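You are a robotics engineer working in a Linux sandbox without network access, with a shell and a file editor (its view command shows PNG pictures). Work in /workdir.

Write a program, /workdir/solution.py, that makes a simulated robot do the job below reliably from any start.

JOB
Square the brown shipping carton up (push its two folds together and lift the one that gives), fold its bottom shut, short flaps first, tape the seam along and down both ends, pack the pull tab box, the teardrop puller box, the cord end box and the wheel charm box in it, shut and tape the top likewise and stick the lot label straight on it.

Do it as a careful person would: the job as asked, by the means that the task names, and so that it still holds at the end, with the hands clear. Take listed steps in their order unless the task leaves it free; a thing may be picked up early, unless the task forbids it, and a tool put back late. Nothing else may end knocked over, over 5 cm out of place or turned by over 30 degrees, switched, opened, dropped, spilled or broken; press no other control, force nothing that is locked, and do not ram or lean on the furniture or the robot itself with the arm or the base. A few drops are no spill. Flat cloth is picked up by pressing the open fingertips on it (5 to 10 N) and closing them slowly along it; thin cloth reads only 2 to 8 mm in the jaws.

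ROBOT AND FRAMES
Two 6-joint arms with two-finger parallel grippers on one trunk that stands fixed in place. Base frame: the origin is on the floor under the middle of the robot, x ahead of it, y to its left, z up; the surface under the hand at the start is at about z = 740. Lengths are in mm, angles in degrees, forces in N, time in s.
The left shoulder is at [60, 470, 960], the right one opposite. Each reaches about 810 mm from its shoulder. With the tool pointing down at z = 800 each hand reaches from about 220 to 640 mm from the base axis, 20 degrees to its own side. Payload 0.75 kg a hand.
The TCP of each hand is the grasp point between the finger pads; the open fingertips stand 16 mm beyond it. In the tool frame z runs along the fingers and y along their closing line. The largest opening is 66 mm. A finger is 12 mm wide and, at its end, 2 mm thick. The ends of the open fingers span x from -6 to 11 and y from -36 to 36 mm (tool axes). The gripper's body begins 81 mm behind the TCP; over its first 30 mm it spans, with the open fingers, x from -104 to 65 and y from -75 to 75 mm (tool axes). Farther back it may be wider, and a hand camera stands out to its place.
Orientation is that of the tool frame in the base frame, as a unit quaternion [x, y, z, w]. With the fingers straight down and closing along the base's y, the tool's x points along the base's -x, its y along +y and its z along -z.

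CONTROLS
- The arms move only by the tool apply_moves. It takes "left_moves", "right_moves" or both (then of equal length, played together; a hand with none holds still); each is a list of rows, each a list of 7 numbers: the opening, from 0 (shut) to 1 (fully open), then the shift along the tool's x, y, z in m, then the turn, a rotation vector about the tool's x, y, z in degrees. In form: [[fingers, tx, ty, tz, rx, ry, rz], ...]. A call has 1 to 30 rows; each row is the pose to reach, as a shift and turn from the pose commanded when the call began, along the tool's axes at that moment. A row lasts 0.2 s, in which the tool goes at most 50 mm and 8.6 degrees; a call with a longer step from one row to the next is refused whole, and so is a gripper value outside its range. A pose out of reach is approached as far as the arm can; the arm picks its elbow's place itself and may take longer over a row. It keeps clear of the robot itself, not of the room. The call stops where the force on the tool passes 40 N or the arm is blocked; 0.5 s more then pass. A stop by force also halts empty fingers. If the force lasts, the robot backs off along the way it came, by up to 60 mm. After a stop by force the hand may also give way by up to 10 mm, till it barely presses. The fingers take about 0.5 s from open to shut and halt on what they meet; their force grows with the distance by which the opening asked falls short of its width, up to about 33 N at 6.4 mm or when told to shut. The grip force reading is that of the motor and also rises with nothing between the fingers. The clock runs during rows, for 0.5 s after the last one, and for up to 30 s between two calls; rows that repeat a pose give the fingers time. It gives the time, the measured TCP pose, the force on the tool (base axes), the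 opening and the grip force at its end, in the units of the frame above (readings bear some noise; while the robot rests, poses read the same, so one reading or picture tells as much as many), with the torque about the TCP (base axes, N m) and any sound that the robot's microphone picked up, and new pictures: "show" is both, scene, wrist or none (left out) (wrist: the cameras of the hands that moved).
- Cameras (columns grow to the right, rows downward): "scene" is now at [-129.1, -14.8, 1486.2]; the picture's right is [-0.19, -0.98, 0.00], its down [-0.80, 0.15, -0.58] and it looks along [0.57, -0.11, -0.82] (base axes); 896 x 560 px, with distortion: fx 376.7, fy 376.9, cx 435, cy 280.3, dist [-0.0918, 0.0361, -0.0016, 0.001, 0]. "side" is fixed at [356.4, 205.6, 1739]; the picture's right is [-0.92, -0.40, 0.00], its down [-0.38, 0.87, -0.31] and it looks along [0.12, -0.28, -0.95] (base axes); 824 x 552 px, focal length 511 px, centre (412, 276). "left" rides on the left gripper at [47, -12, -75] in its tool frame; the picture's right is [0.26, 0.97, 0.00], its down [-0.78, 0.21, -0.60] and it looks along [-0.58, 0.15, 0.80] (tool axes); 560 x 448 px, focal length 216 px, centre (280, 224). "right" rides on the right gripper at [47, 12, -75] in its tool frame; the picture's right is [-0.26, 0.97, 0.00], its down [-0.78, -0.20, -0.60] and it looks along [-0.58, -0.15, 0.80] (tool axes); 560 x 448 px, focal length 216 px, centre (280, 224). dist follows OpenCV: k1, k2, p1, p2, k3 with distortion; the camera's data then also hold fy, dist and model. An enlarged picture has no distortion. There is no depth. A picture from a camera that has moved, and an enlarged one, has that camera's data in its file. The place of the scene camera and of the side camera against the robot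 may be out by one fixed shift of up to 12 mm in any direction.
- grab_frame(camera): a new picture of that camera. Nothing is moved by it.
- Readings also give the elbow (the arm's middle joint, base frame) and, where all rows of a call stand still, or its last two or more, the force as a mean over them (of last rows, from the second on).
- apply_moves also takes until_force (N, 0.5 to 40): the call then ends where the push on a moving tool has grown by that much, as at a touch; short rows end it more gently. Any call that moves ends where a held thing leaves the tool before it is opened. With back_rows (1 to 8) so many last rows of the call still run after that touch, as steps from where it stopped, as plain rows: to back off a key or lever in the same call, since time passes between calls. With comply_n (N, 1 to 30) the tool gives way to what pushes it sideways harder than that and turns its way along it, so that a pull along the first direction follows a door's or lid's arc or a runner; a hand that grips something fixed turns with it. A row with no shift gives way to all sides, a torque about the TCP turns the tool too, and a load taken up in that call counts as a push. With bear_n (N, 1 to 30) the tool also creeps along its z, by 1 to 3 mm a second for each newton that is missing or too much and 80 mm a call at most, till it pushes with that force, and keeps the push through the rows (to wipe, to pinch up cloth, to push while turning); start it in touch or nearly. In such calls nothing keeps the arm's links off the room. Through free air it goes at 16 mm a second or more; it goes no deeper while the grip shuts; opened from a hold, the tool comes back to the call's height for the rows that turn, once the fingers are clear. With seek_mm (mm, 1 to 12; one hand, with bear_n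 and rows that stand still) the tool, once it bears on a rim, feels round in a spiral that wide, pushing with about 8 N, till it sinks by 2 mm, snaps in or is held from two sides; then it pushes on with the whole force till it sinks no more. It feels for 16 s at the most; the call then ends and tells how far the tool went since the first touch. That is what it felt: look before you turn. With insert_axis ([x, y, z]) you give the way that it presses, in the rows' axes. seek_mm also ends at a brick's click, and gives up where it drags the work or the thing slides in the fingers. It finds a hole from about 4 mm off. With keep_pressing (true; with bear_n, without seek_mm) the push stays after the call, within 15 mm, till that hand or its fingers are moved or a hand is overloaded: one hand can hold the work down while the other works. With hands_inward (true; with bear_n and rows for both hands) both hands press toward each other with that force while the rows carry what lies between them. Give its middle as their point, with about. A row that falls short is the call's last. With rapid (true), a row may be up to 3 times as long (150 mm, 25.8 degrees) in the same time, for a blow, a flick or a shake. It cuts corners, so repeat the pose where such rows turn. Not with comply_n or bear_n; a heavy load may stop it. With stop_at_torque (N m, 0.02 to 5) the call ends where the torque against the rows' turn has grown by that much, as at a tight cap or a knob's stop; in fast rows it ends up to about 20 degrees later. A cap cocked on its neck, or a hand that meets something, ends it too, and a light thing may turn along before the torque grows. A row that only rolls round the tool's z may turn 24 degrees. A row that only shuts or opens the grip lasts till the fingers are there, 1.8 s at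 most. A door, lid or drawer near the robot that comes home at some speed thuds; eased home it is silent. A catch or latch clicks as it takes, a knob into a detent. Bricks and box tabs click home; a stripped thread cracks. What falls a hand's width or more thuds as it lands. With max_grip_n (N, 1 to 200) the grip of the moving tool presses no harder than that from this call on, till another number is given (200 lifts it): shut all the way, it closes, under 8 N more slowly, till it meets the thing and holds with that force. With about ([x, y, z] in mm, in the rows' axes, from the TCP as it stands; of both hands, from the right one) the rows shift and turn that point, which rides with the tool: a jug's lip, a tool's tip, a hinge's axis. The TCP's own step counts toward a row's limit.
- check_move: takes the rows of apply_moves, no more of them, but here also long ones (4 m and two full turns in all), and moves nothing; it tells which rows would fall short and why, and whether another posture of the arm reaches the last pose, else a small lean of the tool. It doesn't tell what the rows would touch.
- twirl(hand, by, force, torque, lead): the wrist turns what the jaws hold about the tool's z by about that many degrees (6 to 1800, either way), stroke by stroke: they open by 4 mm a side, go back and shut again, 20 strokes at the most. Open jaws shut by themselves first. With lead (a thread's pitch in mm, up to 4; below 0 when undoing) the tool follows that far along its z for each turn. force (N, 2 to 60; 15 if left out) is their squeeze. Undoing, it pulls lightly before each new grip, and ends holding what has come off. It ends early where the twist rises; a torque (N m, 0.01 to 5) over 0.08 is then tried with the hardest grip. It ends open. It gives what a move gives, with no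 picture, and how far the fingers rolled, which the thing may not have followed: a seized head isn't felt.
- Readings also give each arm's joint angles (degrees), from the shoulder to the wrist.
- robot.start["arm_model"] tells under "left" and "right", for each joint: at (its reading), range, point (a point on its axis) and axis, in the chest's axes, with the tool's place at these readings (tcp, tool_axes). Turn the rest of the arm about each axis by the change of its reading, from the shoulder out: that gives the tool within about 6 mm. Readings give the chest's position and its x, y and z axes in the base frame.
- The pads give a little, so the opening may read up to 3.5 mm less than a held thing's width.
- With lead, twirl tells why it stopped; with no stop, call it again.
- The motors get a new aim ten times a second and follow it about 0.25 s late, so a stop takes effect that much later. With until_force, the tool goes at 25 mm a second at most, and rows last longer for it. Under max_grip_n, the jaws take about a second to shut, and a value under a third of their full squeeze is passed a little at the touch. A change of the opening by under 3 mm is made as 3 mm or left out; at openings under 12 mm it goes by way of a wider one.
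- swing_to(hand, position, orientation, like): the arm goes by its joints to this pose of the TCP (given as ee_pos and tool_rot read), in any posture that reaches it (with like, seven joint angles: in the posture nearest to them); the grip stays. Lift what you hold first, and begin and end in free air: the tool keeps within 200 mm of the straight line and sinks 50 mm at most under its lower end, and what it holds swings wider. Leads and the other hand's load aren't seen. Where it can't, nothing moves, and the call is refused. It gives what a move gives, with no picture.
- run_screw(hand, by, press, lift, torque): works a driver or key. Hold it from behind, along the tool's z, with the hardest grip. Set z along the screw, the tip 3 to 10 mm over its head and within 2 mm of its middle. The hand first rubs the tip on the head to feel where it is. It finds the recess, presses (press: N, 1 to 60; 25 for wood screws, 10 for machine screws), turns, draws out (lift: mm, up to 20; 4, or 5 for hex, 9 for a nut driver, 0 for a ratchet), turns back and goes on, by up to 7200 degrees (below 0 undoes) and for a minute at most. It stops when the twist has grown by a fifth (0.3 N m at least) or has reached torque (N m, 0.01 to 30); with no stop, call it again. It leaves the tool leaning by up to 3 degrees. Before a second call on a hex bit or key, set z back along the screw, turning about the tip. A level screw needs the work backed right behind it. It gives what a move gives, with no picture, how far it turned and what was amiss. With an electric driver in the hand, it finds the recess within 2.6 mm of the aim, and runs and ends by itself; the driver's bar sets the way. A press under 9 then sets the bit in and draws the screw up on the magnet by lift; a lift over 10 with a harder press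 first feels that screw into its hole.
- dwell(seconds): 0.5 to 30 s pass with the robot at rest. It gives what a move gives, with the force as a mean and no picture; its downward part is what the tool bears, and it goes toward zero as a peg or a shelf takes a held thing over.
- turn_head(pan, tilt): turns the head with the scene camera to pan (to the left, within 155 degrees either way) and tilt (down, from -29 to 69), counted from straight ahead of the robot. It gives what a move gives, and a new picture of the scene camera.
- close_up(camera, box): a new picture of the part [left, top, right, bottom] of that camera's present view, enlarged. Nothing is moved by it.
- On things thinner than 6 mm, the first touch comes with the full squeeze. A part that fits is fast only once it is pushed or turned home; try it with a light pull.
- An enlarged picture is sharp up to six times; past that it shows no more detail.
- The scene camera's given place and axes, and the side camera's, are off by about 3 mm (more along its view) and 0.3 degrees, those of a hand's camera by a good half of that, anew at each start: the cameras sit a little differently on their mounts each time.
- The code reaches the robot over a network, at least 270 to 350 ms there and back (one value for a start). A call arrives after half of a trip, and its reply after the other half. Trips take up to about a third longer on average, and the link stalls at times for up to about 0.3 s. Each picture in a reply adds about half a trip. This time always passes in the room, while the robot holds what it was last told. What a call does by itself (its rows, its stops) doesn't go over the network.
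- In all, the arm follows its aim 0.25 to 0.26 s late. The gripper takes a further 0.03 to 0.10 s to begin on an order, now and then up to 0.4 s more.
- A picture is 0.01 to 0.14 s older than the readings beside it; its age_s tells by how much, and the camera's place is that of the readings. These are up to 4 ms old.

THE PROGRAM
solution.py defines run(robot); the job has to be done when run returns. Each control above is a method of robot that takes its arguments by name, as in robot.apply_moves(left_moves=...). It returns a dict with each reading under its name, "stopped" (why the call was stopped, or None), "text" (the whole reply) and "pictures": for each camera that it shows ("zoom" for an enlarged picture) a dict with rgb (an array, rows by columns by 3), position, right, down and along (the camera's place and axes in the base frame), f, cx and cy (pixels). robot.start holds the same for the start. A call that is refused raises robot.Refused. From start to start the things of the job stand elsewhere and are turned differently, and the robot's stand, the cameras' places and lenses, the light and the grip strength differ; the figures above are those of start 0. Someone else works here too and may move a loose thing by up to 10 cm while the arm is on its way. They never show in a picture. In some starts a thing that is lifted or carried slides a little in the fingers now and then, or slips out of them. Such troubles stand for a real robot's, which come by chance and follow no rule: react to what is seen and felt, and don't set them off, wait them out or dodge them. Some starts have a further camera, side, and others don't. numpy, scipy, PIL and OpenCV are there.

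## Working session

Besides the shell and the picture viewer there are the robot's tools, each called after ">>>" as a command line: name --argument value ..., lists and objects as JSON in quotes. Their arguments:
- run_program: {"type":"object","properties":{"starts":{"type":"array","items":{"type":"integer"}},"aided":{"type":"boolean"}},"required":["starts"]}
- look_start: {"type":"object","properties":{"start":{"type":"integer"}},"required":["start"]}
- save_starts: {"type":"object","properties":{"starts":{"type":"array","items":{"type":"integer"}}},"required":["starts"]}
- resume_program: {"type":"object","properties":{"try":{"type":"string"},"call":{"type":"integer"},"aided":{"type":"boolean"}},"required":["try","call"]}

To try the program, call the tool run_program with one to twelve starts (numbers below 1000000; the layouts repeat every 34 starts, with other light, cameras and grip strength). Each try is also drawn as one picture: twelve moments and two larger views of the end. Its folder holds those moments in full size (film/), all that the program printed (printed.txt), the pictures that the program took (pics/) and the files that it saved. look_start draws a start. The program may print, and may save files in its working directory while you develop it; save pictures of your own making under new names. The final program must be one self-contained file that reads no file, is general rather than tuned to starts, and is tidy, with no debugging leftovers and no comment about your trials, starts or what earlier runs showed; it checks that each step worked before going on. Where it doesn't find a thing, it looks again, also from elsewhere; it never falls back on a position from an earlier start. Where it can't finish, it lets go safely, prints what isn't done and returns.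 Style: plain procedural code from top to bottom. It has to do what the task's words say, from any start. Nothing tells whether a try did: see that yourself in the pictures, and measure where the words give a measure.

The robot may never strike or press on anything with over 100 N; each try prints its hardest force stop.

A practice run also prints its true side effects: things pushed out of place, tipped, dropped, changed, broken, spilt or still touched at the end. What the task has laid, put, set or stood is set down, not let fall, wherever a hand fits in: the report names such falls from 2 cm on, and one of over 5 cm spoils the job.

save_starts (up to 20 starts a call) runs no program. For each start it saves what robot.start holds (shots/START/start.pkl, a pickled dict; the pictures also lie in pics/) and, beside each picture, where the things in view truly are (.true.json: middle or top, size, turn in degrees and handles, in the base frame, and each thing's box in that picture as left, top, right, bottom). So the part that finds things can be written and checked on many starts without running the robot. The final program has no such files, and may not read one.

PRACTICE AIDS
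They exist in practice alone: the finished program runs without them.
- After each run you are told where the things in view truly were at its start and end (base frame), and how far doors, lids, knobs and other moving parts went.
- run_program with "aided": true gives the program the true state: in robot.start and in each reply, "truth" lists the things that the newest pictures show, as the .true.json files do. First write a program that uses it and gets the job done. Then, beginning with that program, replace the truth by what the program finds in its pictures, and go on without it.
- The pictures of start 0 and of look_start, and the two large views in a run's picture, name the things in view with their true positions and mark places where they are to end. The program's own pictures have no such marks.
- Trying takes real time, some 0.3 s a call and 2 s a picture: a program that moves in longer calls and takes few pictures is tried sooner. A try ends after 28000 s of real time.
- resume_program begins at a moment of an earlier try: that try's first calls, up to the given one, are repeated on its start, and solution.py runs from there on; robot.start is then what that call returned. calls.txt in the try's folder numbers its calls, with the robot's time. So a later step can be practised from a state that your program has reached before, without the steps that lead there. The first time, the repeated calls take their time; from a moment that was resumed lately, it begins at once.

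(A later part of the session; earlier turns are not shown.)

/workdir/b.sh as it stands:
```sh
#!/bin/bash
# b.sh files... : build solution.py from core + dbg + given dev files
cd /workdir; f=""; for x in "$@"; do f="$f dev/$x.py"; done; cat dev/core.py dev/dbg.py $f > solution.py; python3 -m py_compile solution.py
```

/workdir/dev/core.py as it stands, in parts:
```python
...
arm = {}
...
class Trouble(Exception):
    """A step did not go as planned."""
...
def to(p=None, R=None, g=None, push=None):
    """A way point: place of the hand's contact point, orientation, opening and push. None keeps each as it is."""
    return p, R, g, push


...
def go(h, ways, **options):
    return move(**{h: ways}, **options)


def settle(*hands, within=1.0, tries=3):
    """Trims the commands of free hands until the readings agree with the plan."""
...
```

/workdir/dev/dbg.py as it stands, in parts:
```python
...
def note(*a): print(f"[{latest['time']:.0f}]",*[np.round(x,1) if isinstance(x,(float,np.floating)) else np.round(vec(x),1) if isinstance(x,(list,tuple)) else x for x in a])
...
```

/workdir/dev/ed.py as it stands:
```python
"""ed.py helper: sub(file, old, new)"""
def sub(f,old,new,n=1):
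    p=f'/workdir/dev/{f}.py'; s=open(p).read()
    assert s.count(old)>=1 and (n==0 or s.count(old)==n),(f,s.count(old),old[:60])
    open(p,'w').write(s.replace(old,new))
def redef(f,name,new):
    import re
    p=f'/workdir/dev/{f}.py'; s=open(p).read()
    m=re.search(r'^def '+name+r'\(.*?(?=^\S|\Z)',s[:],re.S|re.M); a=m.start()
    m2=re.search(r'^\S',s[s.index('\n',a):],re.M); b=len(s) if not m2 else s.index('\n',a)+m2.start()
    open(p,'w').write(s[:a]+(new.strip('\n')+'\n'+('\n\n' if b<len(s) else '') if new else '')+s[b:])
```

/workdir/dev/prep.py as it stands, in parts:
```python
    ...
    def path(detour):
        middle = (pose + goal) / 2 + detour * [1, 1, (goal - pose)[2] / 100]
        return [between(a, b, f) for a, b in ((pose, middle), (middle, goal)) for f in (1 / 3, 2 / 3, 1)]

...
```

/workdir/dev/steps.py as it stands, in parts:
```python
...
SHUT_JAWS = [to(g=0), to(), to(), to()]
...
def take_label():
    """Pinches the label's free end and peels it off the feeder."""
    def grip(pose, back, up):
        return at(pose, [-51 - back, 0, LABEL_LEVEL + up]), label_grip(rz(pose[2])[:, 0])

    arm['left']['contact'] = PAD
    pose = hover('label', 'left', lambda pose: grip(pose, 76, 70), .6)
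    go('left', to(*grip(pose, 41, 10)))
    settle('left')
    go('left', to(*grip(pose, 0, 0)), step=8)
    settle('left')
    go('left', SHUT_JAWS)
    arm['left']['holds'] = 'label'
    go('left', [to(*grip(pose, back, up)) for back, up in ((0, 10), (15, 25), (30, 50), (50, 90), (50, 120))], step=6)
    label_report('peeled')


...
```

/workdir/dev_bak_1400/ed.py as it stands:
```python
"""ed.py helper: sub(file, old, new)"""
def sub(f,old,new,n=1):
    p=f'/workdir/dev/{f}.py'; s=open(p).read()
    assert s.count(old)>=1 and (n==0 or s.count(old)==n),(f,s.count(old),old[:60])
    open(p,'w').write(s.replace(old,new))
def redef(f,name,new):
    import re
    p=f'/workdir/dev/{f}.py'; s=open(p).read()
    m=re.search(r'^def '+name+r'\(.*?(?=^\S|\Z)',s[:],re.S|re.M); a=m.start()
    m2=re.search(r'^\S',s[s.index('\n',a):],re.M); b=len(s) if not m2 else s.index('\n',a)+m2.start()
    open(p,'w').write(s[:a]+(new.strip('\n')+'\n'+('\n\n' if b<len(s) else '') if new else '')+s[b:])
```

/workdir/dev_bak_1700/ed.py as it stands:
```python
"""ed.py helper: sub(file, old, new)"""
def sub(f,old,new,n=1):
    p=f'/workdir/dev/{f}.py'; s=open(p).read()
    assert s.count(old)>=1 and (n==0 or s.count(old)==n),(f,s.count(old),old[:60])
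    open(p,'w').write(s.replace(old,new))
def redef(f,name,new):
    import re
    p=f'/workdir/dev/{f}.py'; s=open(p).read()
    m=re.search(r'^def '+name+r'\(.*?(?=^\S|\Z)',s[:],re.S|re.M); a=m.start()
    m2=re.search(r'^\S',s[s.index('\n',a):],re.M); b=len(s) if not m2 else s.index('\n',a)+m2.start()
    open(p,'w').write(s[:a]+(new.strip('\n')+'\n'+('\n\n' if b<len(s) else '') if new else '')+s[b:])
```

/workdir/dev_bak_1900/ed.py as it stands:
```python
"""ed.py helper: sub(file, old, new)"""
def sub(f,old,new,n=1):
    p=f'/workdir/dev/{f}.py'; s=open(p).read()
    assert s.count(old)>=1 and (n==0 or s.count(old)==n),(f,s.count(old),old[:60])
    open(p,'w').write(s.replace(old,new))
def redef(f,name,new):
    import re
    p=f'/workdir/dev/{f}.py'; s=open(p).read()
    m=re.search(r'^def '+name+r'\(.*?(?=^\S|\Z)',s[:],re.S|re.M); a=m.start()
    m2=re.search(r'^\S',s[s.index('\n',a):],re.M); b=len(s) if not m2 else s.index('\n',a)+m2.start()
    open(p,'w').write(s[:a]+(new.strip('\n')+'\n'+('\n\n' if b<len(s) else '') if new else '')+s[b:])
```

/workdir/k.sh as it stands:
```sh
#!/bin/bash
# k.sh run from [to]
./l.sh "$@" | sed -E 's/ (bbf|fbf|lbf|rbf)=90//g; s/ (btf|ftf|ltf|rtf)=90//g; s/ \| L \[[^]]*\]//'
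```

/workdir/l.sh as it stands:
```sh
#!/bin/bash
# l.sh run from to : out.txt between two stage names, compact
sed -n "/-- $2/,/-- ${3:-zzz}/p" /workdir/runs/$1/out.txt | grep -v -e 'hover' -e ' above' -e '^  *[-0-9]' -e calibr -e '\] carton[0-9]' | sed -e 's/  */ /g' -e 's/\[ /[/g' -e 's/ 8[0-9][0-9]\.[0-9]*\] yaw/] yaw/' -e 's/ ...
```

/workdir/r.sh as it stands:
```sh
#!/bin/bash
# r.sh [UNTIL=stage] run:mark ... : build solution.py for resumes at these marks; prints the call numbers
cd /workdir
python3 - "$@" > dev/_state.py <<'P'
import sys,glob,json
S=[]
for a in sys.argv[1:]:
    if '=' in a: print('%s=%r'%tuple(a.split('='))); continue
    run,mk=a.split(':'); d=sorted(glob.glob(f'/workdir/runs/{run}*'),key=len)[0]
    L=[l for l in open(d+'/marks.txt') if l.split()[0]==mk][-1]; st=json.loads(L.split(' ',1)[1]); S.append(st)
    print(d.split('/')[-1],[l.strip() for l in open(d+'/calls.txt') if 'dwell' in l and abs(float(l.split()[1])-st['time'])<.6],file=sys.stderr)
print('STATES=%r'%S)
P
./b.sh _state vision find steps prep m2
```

View /workdir/v/a.png

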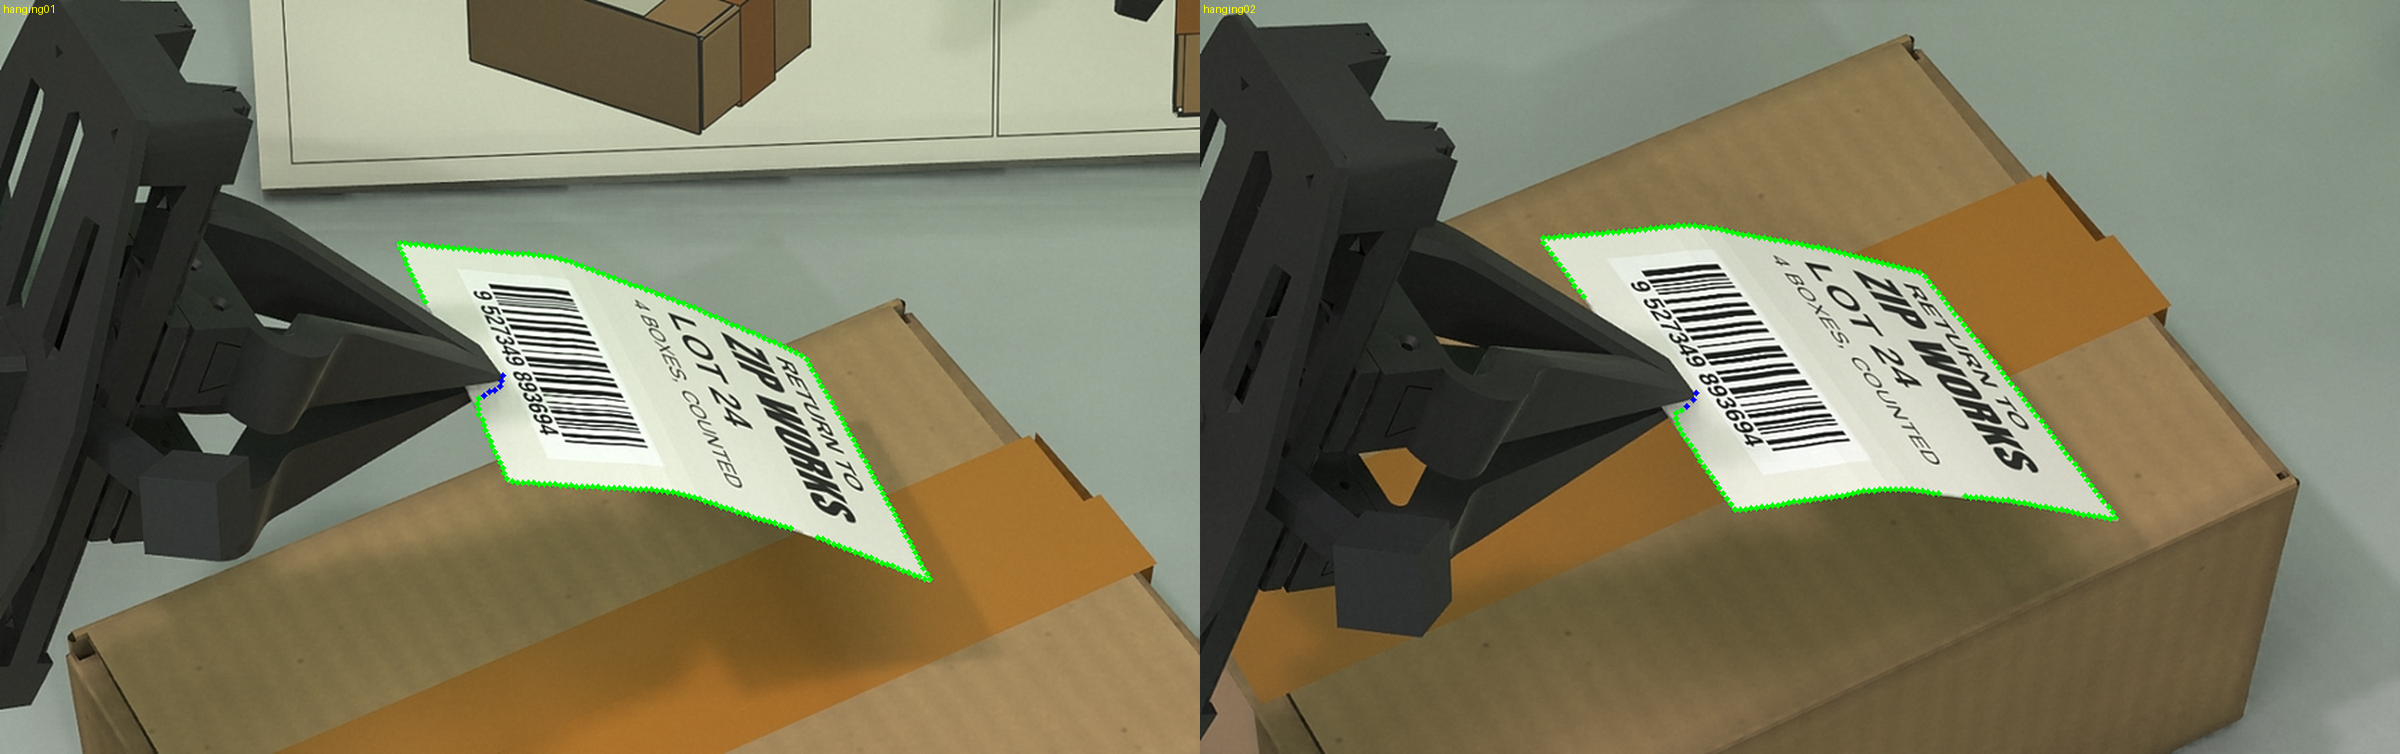

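```bash
cd /workdir; grep -h 'take_label' runs/0{88,90}_start*/log.txt | grep -v hover | awk '{print}' | sed -E 's/label_carton:[0-9]+ //; s/ q\[[^]]*\]//g; s/ r\[[^]]*\]//; s/ +/ /g' | grep -v 'w39\|w40' | cut -c1-100 | awk 'NR%2==1'
cat > /tmp/p4.py <<'E'
import sys; sys.path.insert(0,'/workdir/dev')
from ed import *
sub('steps',"""    go('left', to(*grip(pose, 0, 0)), step=8)
    settle('left')
    go('left', SHUT_JAWS)
    arm['left']['holds'] = 'label'
    go('left', [to(*grip(pose, back, up)) for back, up in ((0, 10), (15, 25), (30, 50), (50, 90), (50, 120))], step=6)
""","""    for back in (1, 4, 7):
        go('left', to(*grip(pose, back, 0)), step=8)
        settle('left')
        go('left', SHUT_JAWS)
        note('label grip', arm['left']['width'])
        if arm['left']['width'] < .9:
            break
        go('left', [to(g=.35), to(), to()])
    else:
        raise Trouble('the label was not gripped')
    arm['left']['holds'] = 'label'
    go('left', [to(*grip(pose, back + more, up)) for more, up in ((0, 10), (15, 25), (30, 50), (50, 90), (50, 120))], step=6)
""")
E
python3 /tmp/p4.py; ./r.sh 090_start39:label
```

```text
1293 take_label:1500 l [605 162 815] e[3 -1.1 10.8] F[1 -2 -4] w0.0
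1559 take_label:1500 l [541 162 815] e[3.2 -2.1 11.1] F[-12 7 14] w0.0
1310 take_label:1500 l [580 67 815] e[1.9 1.5 11.5] F[7 -12 -2] w0.2
1440 take_label:1528 l [602 110 815] e[2.6 -0.1 10.7] F[-10 8 10] w0.0
1393 take_label:1528 l [492 115 815] e[0.8 -1.4 1.9] F[-9 9 8] w2.2
1378 take_label:1528 l [506 15 815] e[2.9 -1.8 12.2] F[2 -5 -1] w0.0
1701 take_label:1528 l [550 66 815] e[4.4 -1.4 17.5] F[-6 8 3] w0.0
1516 take_label:1528 l [606 163 815] e[1.6 0.7 11.6] F[3 -3 -2] w0.0090_start39 ['840 1374.8 s dwell']
```

>>> resume_program --try "090_start39" --call 840 --aided true

```text
start 39: the program ran to its end; ended at 1472 s after 48 calls; force stops 0; side effects: none; picture: runs/098_start39/film.png
truly, at the start (base frame, mm): brown shipping carton middle [339.0, -191.0, 742.0], turned -52.0 degrees; pull tab box middle [335.0, 49.0, 757.0], turned -3.0 degrees; brown shipping carton inside top [307.0, -215.0, 818.0], turned -52.0 degrees; teardrop puller box middle [306.0, 149.0, 757.0], turned -74.0 degrees; cord end box middle [457.0, 86.0, 757.0], turned 179.0 degrees; wheel charm box middle [434.0, 183.0, 757.0], turned -87.0 degrees; lot label middle [554.0, 115.0, 815.0], turned -90.0 degrees; brown shipping carton left wall middle [317.0, -163.0, 748.0], turned to 2.0 degrees (shut 90.0, open 0.0); brown shipping carton left top flap middle [381.0, -114.0, 748.0], turned to 0.0 degrees (shut 90.0, open 0.0); brown shipping carton front top flap middle [405.0, -140.0, 742.0], turned to 0.0 degrees (shut 90.0, open 0.0); brown shipping carton left bottom flap middle [254.0, -212.0, 748.0], turned to 0.0 degrees (shut 90.0, open 0.0); brown shipping carton front bottom flap middle [272.0, -242.0, 742.0], turned to 0.0 degrees (shut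 90.0, open 0.0); label feeder middle [580.0, 115.0, 777.0], turned -90.0 degrees; brown shipping carton back wall middle [430.0, -309.0, 751.0], turned to 178.0 degrees (shut 90.0, open 0.0); brown shipping carton back top flap middle [497.0, -258.0, 751.0], turned to 0.0 degrees (shut 90.0, open 0.0); brown shipping carton back bottom flap middle [364.0, -361.0, 751.0], turned to 0.0 degrees (shut 90.0, open 0.0)
truly, at the end (base frame, mm): brown shipping carton middle [457.0, -61.0, 787.0], turned -69.0 degrees; lot label middle [413.0, -80.0, 835.0], turned -159.0 degrees; red tape gun middle [404.0, -579.0, 769.0], turned 23.0 degrees
truly, parts that move: brown shipping carton left wall turns from 90 (shut) to 0 (open) degrees: 2 at the start, 2 to 88.3 on the way, 88.2 at the end; brown shipping carton left top flap turns from 90 (shut) to 0 (open) degrees: 0 at the start, 0 to 90 on the way, 89.9 at the end; brown shipping carton front top flap turns from 90 (shut) to 0 (open) degrees: 0 at the start, 0 to 90.3 on the way, 90.3 at the end; brown shipping carton left bottom flap turns from 90 (shut) to 0 (open) degrees: 0 at the start, 0 to 0 on the way, 0 at the end; brown shipping carton front bottom flap turns from 90 (shut) to 0 (open) degrees: 0 at the start, 0 to 0 on the way, 0 at the end; brown shipping carton back wall turns from 90 (shut) to 0 (open) degrees: 178 at the start, 91.7 to 178 on the way, 91.8 at the end; brown shipping carton back top flap turns from 90 (shut) to 0 (open) degrees: 0 at the start, 0 to 90 on the way, 90 at the end; brown shipping carton back bottom flap turns from 90 (shut) to 0 (open) degrees: 0 at the start, 0 to 0 on the way, 0 at the end
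```

```bash
cd /workdir; CUT=150 ./k.sh 098_start39 label | head -14
```

```text
[1375] -- label
[1375] label [410.1 -80.1 111.2] None
[1396] label grip 2.5
[1402] label grip 0.8
[1408] peeled [153.8 172. 909. ] yaw 68.8 37 [878. 941.] w 0.1
[1422] aloft [-8.3 -43.2 899. ] yaw -0.3 38 [867. 931.] w 0.1
[1422] hanging03 [5.6 1.6 -0.3 13.5 3.9] share 0.83
[1433] laid [-5.5 35.1 845. ] yaw -0.3 6 [835. 856.] w 0.1
[1459] stuck [-1.1 34.7 835. ] yaw -0.3 0 [835. 836.] w 13.1
[1468] label [409.4 -78.5 111.5] [405.3 -79.1 111.5]
[1468] ALL DONE
```

```bash
cd /workdir && ls && wc -l dev/*.py | tail -50 && cat b.sh r.sh k.sh && cat dev/m2.py
```

```text
__pycache__
b.sh
dev
dev_bak_1400
dev_bak_1700
dev_bak_1900
k.sh
l.sh
o.sh
pics
r.sh
runs
shots
solution.py
start0
v
   271 dev/find.py
    18 dev/fitk.py
    31 dev/fric.py
    14 dev/kin.py
    20 dev/lay.py
   137 dev/lib0.py
    14 dev/m1.py
    53 dev/m2.py
    10 dev/mont.py
    12 dev/off.py
    17 dev/offl.py
    30 dev/ol.py
   502 dev/prep.py
    18 dev/rect.py
    28 dev/srch.py
    27 dev/srch2.py
    42 dev/srch3.py
   692 dev/steps.py
    11 dev/sweep.py
    48 dev/t1.py
    14 dev/t10.py
    32 dev/t11.py
    13 dev/t12.py
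    10 dev/t13.py
    11 dev/t14.py
    10 dev/t15.py
    18 dev/t16.py
     9 dev/t17.py
     7 dev/t18.py
    16 dev/t19.py
    14 dev/t2.py
    11 dev/t20.py
     9 dev/t21.py
    10 dev/t22.py
    13 dev/t23.py
    19 dev/t24.py
    23 dev/t3.py
    11 dev/t4.py
    14 dev/t5.py
    21 dev/t6.py
    23 dev/t7.py
    14 dev/t8.py
    12 dev/t9.py
     7 dev/tp.py
   173 dev/vision.py
   119 dev/vision0.py
    30 dev/win.py
    19 dev/win2.py
    15 dev/x1.py
  4327 total
#!/bin/bash
# b.sh files... : build solution.py from core + dbg + given dev files
cd /workdir; f=""; for x in "$@"; do f="$f dev/$x.py"; done; cat dev/core.py dev/dbg.py $f > solution.py; python3 -m py_compile solution.py
#!/bin/bash
# r.sh [UNTIL=stage] run:mark ... : build solution.py for resumes at these marks; prints the call numbers
cd /workdir
python3 - "$@" > dev/_state.py <<'P'
import sys,glob,json
S=[]
for a in sys.argv[1:]:
    if '=' in a: print('%s=%r'%tuple(a.split('='))); continue
    run,mk=a.split(':'); d=sorted(glob.glob(f'/workdir/runs/{run}*'),key=len)[0]
    L=[l for l in open(d+'/marks.txt') if l.split()[0]==mk][-1]; st=json.loads(L.split(' ',1)[1]); S.append(st)
    print(d.split('/')[-1],[l.strip() for l in open(d+'/calls.txt') if 'dwell' in l and abs(float(l.split()[1])-st['time'])<.6],file=sys.stderr)
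print('STATES=%r'%S)
P
./b.sh _state vision find steps prep m2
#!/bin/bash
# k.sh run from [to]
./l.sh "$@" | sed -E 's/ (bbf|fbf|lbf|rbf)=90//g; s/ (btf|ftf|ltf|rtf)=90//g; s/ \| L \[[^]]*\]//'


def job(robot):
    if 'STATES' in globals():
        resume(robot)
    else:
        MEM.update(side='side' in robot.start['pictures'], aided='truth' in robot.start)
        start_arms(robot)
        for h in HANDS:
            mount_eye(h, robot.start['pictures'][h])
            restart(h)
        rest(*HANDS)
        if not DRY:
            mount_eye('scene', bot.turn_head(pan=-7, tilt=52)['pictures']['scene'])
            calibrate()
        survey()
    if stage('park'):
        park_boxes()
    if stage('square'):
        attempt(square_carton)
    if stage('stand'):
        attempt(stand_carton_up, site['standing'])
    for end, top in (('b', BOTTOM), ('t', TOP)):
        if top == TOP:
            if stage('flip'):
                attempt(turn_over, site['packing'])
            for name, place in zip(BOXES, PACKING):
                if stage('pack' + name[0]):
                    attempt(pack_box, name, *place)
            if stage('shift'):
                attempt(shift_carton, site['taping'])
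        if stage('short' + end):
            attempt(shut_flaps, site['taping'] + (top == BOTTOM) * vec(5, -11, -4))
        if stage('gun' + end):
            attempt(tape_up, site['gun'] if top == TOP else seen['tape gun'], hands=['right'])
    if stage('home'):
        attempt(move_gun, site['gun'])
    if stage('label'):
        attempt(label_carton)
    if not DRY: snap('scene', 'end', on(0, 0, TOP), 400)
    note('ALL DONE')


def run(robot):
    try:
        job(robot)
    except Done:
        pass
    except Exception as trouble:
        import traceback
        builtins.print('TROUBLE', str(trouble)[:90], [f'{f.name}:{f.lineno}' for f in traceback.extract_tb(trouble.__traceback__)][2:6])
        print('TROUBLE', repr(trouble), [f'{f.name}:{f.lineno}' for f in traceback.extract_tb(trouble.__traceback__)])
        if DRY: raise
```

```bash
cd /workdir && cat dev/core.py
```

```text
import re
from functools import partial

import numpy as np
import cv2
from scipy.spatial.transform import Rotation

HANDS = ('left', 'right')
JOINTS = [0, 1, 3, 4, 5, 6]
TABLE = 740.0
FULL_STRETCH = 592

# Joint servos: stiffness (N m / rad), droop under the arm's weight (deg / N m), friction band (deg).
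STIFFNESS = np.array([65, 265, 230, 10, 37, 10.0])
DROOP = np.array([0, .11, .11, .35, .15, 0])
FRICTION = np.array([.13, .25, .48, .2, .25, .24])
FRICTION_PER_LOAD = np.array([0, .055, 0, .1, .1, 0])

bot = None
arm = {}
latest = {}


class Trouble(Exception):
    """A step did not go as planned."""


# ---------------------------------------------------------------- geometry

def vec(*a):
    return np.array(a if len(a) > 1 else a[0], float)


def unit(v):
    return vec(v) / np.linalg.norm(v)


def rot(v):
    return Rotation.from_rotvec(np.radians(vec(v))).as_matrix()


def rotvec(R):
    return np.degrees(Rotation.from_matrix(R).as_rotvec())


def rx(a):
    return rot([a, 0, 0])


def ry(a):
    return rot([0, a, 0])


def rz(a):
    return vec([cosd(a), -sind(a), 0], [sind(a), cosd(a), 0], [0, 0, 1])


def axes(z, y):
    """Tool orientation with the fingers along z and the closing line nearest to y."""
    z = unit(z)
    y = unit(vec(y) - z * (vec(y) @ z))
    return np.column_stack([np.cross(y, z), y, z])


def between(start, goal, f):
    return vec(start) + (vec(goal) - start) * f


def sind(a):
    return np.sin(np.radians(a))


def cosd(a):
    return np.cos(np.radians(a))


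DOWN = axes([0, 0, -1], [0, 1, 0])
UP = vec(0, 0, 1)


# ---------------------------------------------------------------- arms

def forward(h, q):
    """Tool place, tool axes, and the joints' points and axes at these true joint angles."""
    a = arm[h]
    R, t, points, lines = np.eye(3), a['chest'].copy(), [], []
    for c, u, K, angle in zip(a['points'], a['axes'], a['cross'], np.radians(q - a['zero'])):
        points.append(R @ c + t)
        lines.append(R @ u)
        Q = np.eye(3) + np.sin(angle) * K + (1 - np.cos(angle)) * K @ K
        t = t + R @ (c - Q @ c)
        R = R @ Q
    return R @ a['tcp'] + t, R @ a['tool'], vec(points), vec(lines)


def joint_step(state, p, R):
    """Joint change (deg) that takes the arm from this state toward a pose, and how far off it is."""
    p0, R0, points, lines = state
    miss = np.r_[p - p0, np.radians(rotvec(R @ R0.T)) * 200]
    J = np.vstack([np.cross(lines, p0 - points).T, lines.T * 200])
    return np.degrees(J.T @ np.linalg.solve(J @ J.T + 30 * np.eye(6), miss)), np.linalg.norm(miss)


def inverse(h, p, R, q):
    for _ in range(25):
        step, miss = joint_step(forward(h, q), p, R)
        if miss < .1:
            break
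        q = np.clip(q + step * min(1, 15 / np.abs(step).max()), *arm[h]['range'])
    return q, miss


def posture(h, p, R):
    """Joint angles for a tool pose, with the wrist bent the usual way."""
    wrist = p - 200 * R[:, 2] - arm[h]['shoulder']
    waist = np.degrees(np.arctan2(wrist[1], wrist[0])) * arm[h]['axes'][0][2]
    found = [inverse(h, p, R, vec(waist, 15, 90, forearm, 60, roll)) for forearm in (0, -100, 100) for roll in (0, -120, 120)]
    return min(found, key=lambda f: max(f[1], .5) + 5 * (f[0][4] < 0))[0]


def weight_torque(p, R, points, lines):
    torque = np.cross(lines, p - 120 * R[:, 2] - points)[:, 2] * .012
    torque[:3] += np.cross(lines, (points[2] + points[4]) / 2 - points)[:3, 2] * .01
    torque[1] += np.cross(lines[1], points[2] - points[1])[2] * .008
    return torque


def command_for(h, p, R, push):
    """The pose to command so that the soft arm gets to (p, R) and pushes there with that force."""
    a = arm[h]
    q, _ = inverse(h, p, R, a['q'])
    a['side'] = np.clip(a['side'] + (q - a['q']) / .08, -1, 1)
    a['trim'] *= np.exp(-np.abs(q - a['q']).max() / 40)
    a['q'] = q
    p0, R0, points, lines = forward(h, q)
    weight = weight_torque(p0, R0, points, lines)
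    torque = np.cross(lines, p0 + R0 @ a['contact'] - points) @ push / 1000
    torque += np.cross(lines, p0 + R0 @ a['load_at'] - points)[:, 2] * a['load'] / 1000
    lead = DROOP * weight + a['side'] * (FRICTION + FRICTION_PER_LOAD * np.abs(weight))
    p1, R1, _, _ = forward(h, q - a['offset'] + lead + a['trim'] + np.degrees(torque / STIFFNESS))
    p, R = p + p1 - p0 - a['shift'], R1 @ R0.T @ R
    stretch = p - 200 * R[:, 2] - a['shoulder']
    return p - stretch * max(0, 1 - FULL_STRETCH / np.linalg.norm(stretch)), R


def take_readings(reply):
    """Notes a reply; the hands' poses are corrected by the joints' offsets and the arm's shift."""
    latest.clear()
    latest.update(reply)
    for h in HANDS:
        a = arm[h]
        a['read'] = vec(reply[h + '_ee_pos']), Rotation.from_quat(reply[h + '_tool_rot']).as_matrix()
        q = vec(reply[h + '_joint angles'])[JOINTS]
        (p0, R0, _, _), (p1, R1, _, _) = forward(h, q), forward(h, q + a['offset'])
        a.update(at=a['read'][0] + p1 - p0 + a['shift'], facing=R1 @ R0.T @ a['read'][1], angles=q + a['offset'],
                 force=vec(reply[h + '_wrist_force']), width=reply[h + '_gripper_width'])
    return reply


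def adopt(h):
    """Plan on from where the hand is read to be."""
    a = arm[h]
    a.update(p=a['at'].copy(), R=a['facing'].copy(), q=a['angles'].copy(), push=np.zeros(3),
             side=np.zeros(6), trim=np.zeros(6))


def restart(h):
    """Commands the pose where the hand is, so that the commanded pose is known again."""
    a = arm[h]
    adopt(h)
    p, R = command_for(h, a['p'], a['R'], a['push'])
    try:
        take_readings(bot.swing_to(hand=h, position=p.tolist(), orientation=Rotation.from_matrix(R).as_quat().tolist(),
                                   like=list(map(float, latest[h + '_joint angles']))))
        a['sent'] = a['read'] if latest['stopped'] else (p, R)
    except bot.Refused:
        a['sent'] = a['read']


def start_arms(robot):
    global bot
    bot = robot
    for h in HANDS:
        m = robot.start['arm_model'][h]
        pick = lambda key: vec([m[key][j] for j in JOINTS])
        lines = vec([unit(u) for u in pick('axis')])
        arm[h] = dict(chest=vec(robot.start['chest position']), points=pick('point'), axes=lines, zero=pick('at'),
                      cross=[np.cross(np.eye(3), u) for u in lines], range=pick('range').T, tcp=vec(m['tcp']),
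                      tool=vec(m['tool_axes']).T, contact=vec(2.5, 0, 16), load=0.0, load_at=np.zeros(3),
                      offset=np.zeros(6), shift=np.zeros(3), holds=None, g=min(1.0, robot.start[h + '_gripper_width'] / 66))
        arm[h]['shoulder'] = arm[h]['chest'] + arm[h]['points'][1]
    take_readings(robot.start)


def to(p=None, R=None, g=None, push=None):
    """A way point: place of the hand's contact point, orientation, opening and push. None keeps each as it is."""
    return p, R, g, push


def via(h, p, R, g=None):
    """Way points for a straight line on which the wrist's joints turn evenly."""
    a = arm[h]
    start, turn = aim(h), posture(h, vec(p) - R @ a['contact'], R) - a['q']
    parts, ways = int(max(np.abs(turn).max() / 15, np.linalg.norm(p - start) / 45)) + 1, []
    for f in np.arange(1, parts) / parts:
        q = a['q'] + turn * f
        for _ in range(5):
            place, facing, points, lines = forward(h, q)
            place = place + facing @ a['contact']
            q[:3] += np.degrees(np.linalg.solve(np.cross(lines[:3], place - points[:3]).T, between(start, p, f) - place)).clip(-15, 15)
            q[2] = max(q[2], 45)
        ways.append(to(place, facing, g))
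    return ways + [to(p, R, g)]


def aim(h):
    """Where the hand's contact point is meant to be."""
    return arm[h]['p'] + arm[h]['R'] @ arm[h]['contact']


def point(h):
    """Where the hand's contact point is read to be."""
    return arm[h]['at'] + arm[h]['facing'] @ arm[h]['contact']


def rows_needed(h, start, end):
    """The rows that a step takes. A stretched arm goes slowly, or its joints' friction would read as a collision."""
    was, now = (np.linalg.norm(pose[0] - 200 * pose[1][:, 2] - arm[h]['shoulder']) for pose in (start, end))
    return max(np.linalg.norm(end[0] - start[0]) / 48, np.linalg.norm(rotvec(start[1].T @ end[1])) / 8.4,
               abs(was - now) / np.interp(max(was, now), [490, 525, 550, 563, 580], [50, 20, 7, 3, 2]))


def send(rows, again=3, **options):
    """Plays rows of commanded poses, {hand: [(p, R, g)]}. It goes on after a stop that only a flap or a stretched arm causes."""
    fine = {h: [] for h in rows}
    before = {h: arm[h]['sent'] for h in rows}
    for i in range(len(next(iter(rows.values())))):
        parts = int(max(rows_needed(h, before[h], rows[h][i]) for h in rows)) + 1
        for h in rows:
            (p0, R0), (p, R, g) = before[h], rows[h][i]
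            fine[h] += [(p0 + (p - p0) * k / parts, R0 @ rot(rotvec(R0.T @ R) * k / parts), g) for k in range(1, parts + 1)]
            before[h] = p, R
    count = len(next(iter(fine.values())))
    for i in range(0, count, 30):
        moves = {}
        for h in fine:
            p0, R0 = arm[h]['sent']
            moves[h + '_moves'] = [list(map(float, np.r_[g, R0.T @ (p - p0) / 1000, rotvec(R0.T @ R)]))
                                   for p, R, g in fine[h][i:i + 30]]
            arm[h]['sent'] = fine[h][min(i + 30, count) - 1][:2]
        why = take_readings(bot.apply_moves(**moves, **options))['stopped']
        if not why and 'out of reach' not in latest['text']:
            continue
        plans = {h: dict(arm[h]) for h in HANDS}
        for h in HANDS:
            restart(h)
        stop = re.search(r'row (\d+) \((\w+) hand', why or '')
        require(stop, why or 'a pose was out of reach')
        a = arm[stop.group(2)]
        if 'left the tool' in why and a['holds']:
            lost = a['holds']
            a.update(holds=None, load=0.0)
            raise Trouble(f'the {lost} slipped out of the hand')
        require(again and ('left the tool' in why or re.search('limit at 4[01] N', why) and a['angles'][2] < 80), why)
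        done = i + int(stop.group(1)) - 1
        rest = {h: fine[h][done:] if h in fine else [plans[h]['sent'] + (plans[h]['g'],)] * (count - done) for h in HANDS}
        for h in HANDS:
            arm[h].update({key: plans[h][key] for key in ('p', 'R', 'q', 'push', 'side', 'trim')})
        return send(rest, again - 1, **options)


def move(left=None, right=None, step=35, turn=7, **options):
    """Takes the hands through their way points, leg by leg together; step and turn are per row."""
    ways = {h: w if isinstance(w, list) else [w] for h, w in zip(HANDS, (left, right)) if w is not None}
    rows = {h: [] for h in ways}
    for i in range(max(map(len, ways.values()))):
        legs, count = {}, 1
        for h in ways:
            a = arm[h]
            p, R, g, push = ways[h][i] if i < len(ways[h]) else to()
            shift = np.zeros(3) if p is None else vec(p) - aim(h)
            spin = np.zeros(3) if R is None else rotvec(a['R'].T @ R)
            more = np.zeros(3) if push is None else vec(push) - a['push']
            a['g'] = a['g'] if g is None else g
            legs[h] = aim(h), shift, a['R'], spin, a['push'], more
            count = max(count, np.linalg.norm(shift) / step, np.linalg.norm(spin) / turn, np.linalg.norm(more) / 4)
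        count = int(np.ceil(count - 1e-6))
        for h, (p, shift, R, spin, push, more) in legs.items():
            a = arm[h]
            for f in np.arange(1, count + 1) / count:
                a['R'] = R @ rot(spin * f)
                a['p'] = p + shift * f - a['R'] @ a['contact']
                a['push'] = push + more * f
                rows[h].append(command_for(h, a['p'], a['R'], a['push']) + (a['g'],))
    return send(rows, **options)


def go(h, ways, **options):
    return move(**{h: ways}, **options)


def settle(*hands, within=1.0, tries=3):
    """Trims the commands of free hands until the readings agree with the plan."""
    for _ in range(tries):
        off = [h for h in hands if np.linalg.norm(point(h) - aim(h)) > within]
        if not off:
            break
        for h in off:
            a = arm[h]
            p, R, points, lines = forward(h, a['angles'])
            miss, _ = joint_step((a['at'], a['facing'], points, lines), a['p'], a['R'])
            way = np.where(np.abs(miss) > .05, np.sign(miss), a['side'])
            a['trim'] += np.clip(miss * np.where(way * a['side'] > .5, 1, .4), -3, 3)
            a['side'] = way
        move(**{h: [to(), to()] for h in off})


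def give(h, direction):
    """Millimetres that the hand's contact point yields per newton along a direction."""
    p, R, points, lines = forward(h, arm[h]['q'])
    lever = np.cross(lines, p + R @ arm[h]['contact'] - points) @ direction
    return np.sum(lever ** 2 / STIFFNESS) / 1000


def feel(ways, reach=40, hold=3, firm=4.5):
    """Steps the hands on, {hand: direction}, until each meets something; it then rests there with a light push."""
    todo, gone, free = list(ways), dict.fromkeys(ways, 0), {}
    while todo and min(gone[h] for h in todo) < reach:
        steps = {h: np.clip(6 * give(h, ways[h]), 3, 8) for h in todo}
        move(**{h: to(aim(h) + steps[h] * ways[h]) for h in todo}, step=8)
        for h in list(todo):
            gone[h] += steps[h]
            force = -arm[h]['force'] @ ways[h]
            free[h] = min(free.get(h, 7), force) if h in free else np.clip(force, 2, 7)
            short = lag(h) @ ways[h]
            if force > max(free[h], 2) + firm and short > 0:
                todo.remove(h)
                arm[h]['p'] = arm[h]['p'] - short * ways[h]
                arm[h]['q'] = inverse(h, arm[h]['p'], arm[h]['R'], arm[h]['q'])[0]
                arm[h]['push'] = hold * ways[h]
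    move(**{h: to() for h in ways})
    return not todo


def require(condition, otherwise):
    if not condition:
        raise Trouble(otherwise)


def lag(h):
    """How far the hand's contact point is held back from its aim."""
    return aim(h) - point(h)


def bear(h):
    """Moves a pushing hand's aim to where the surface is felt, so that the whole push arrives. Gives that shift."""
    way, start = unit(arm[h]['push']), aim(h)
    for _ in range(3):
        short = lag(h) @ way
        if abs(short) < 2.5:
            break
        go(h, [to(aim(h) - way * np.clip(short, -12, 12)), to()], step=6)
    return aim(h) - start


def heard(sound):
    return re.search(rf'heard:.*\b{sound}\b', latest['text']) is not None
```

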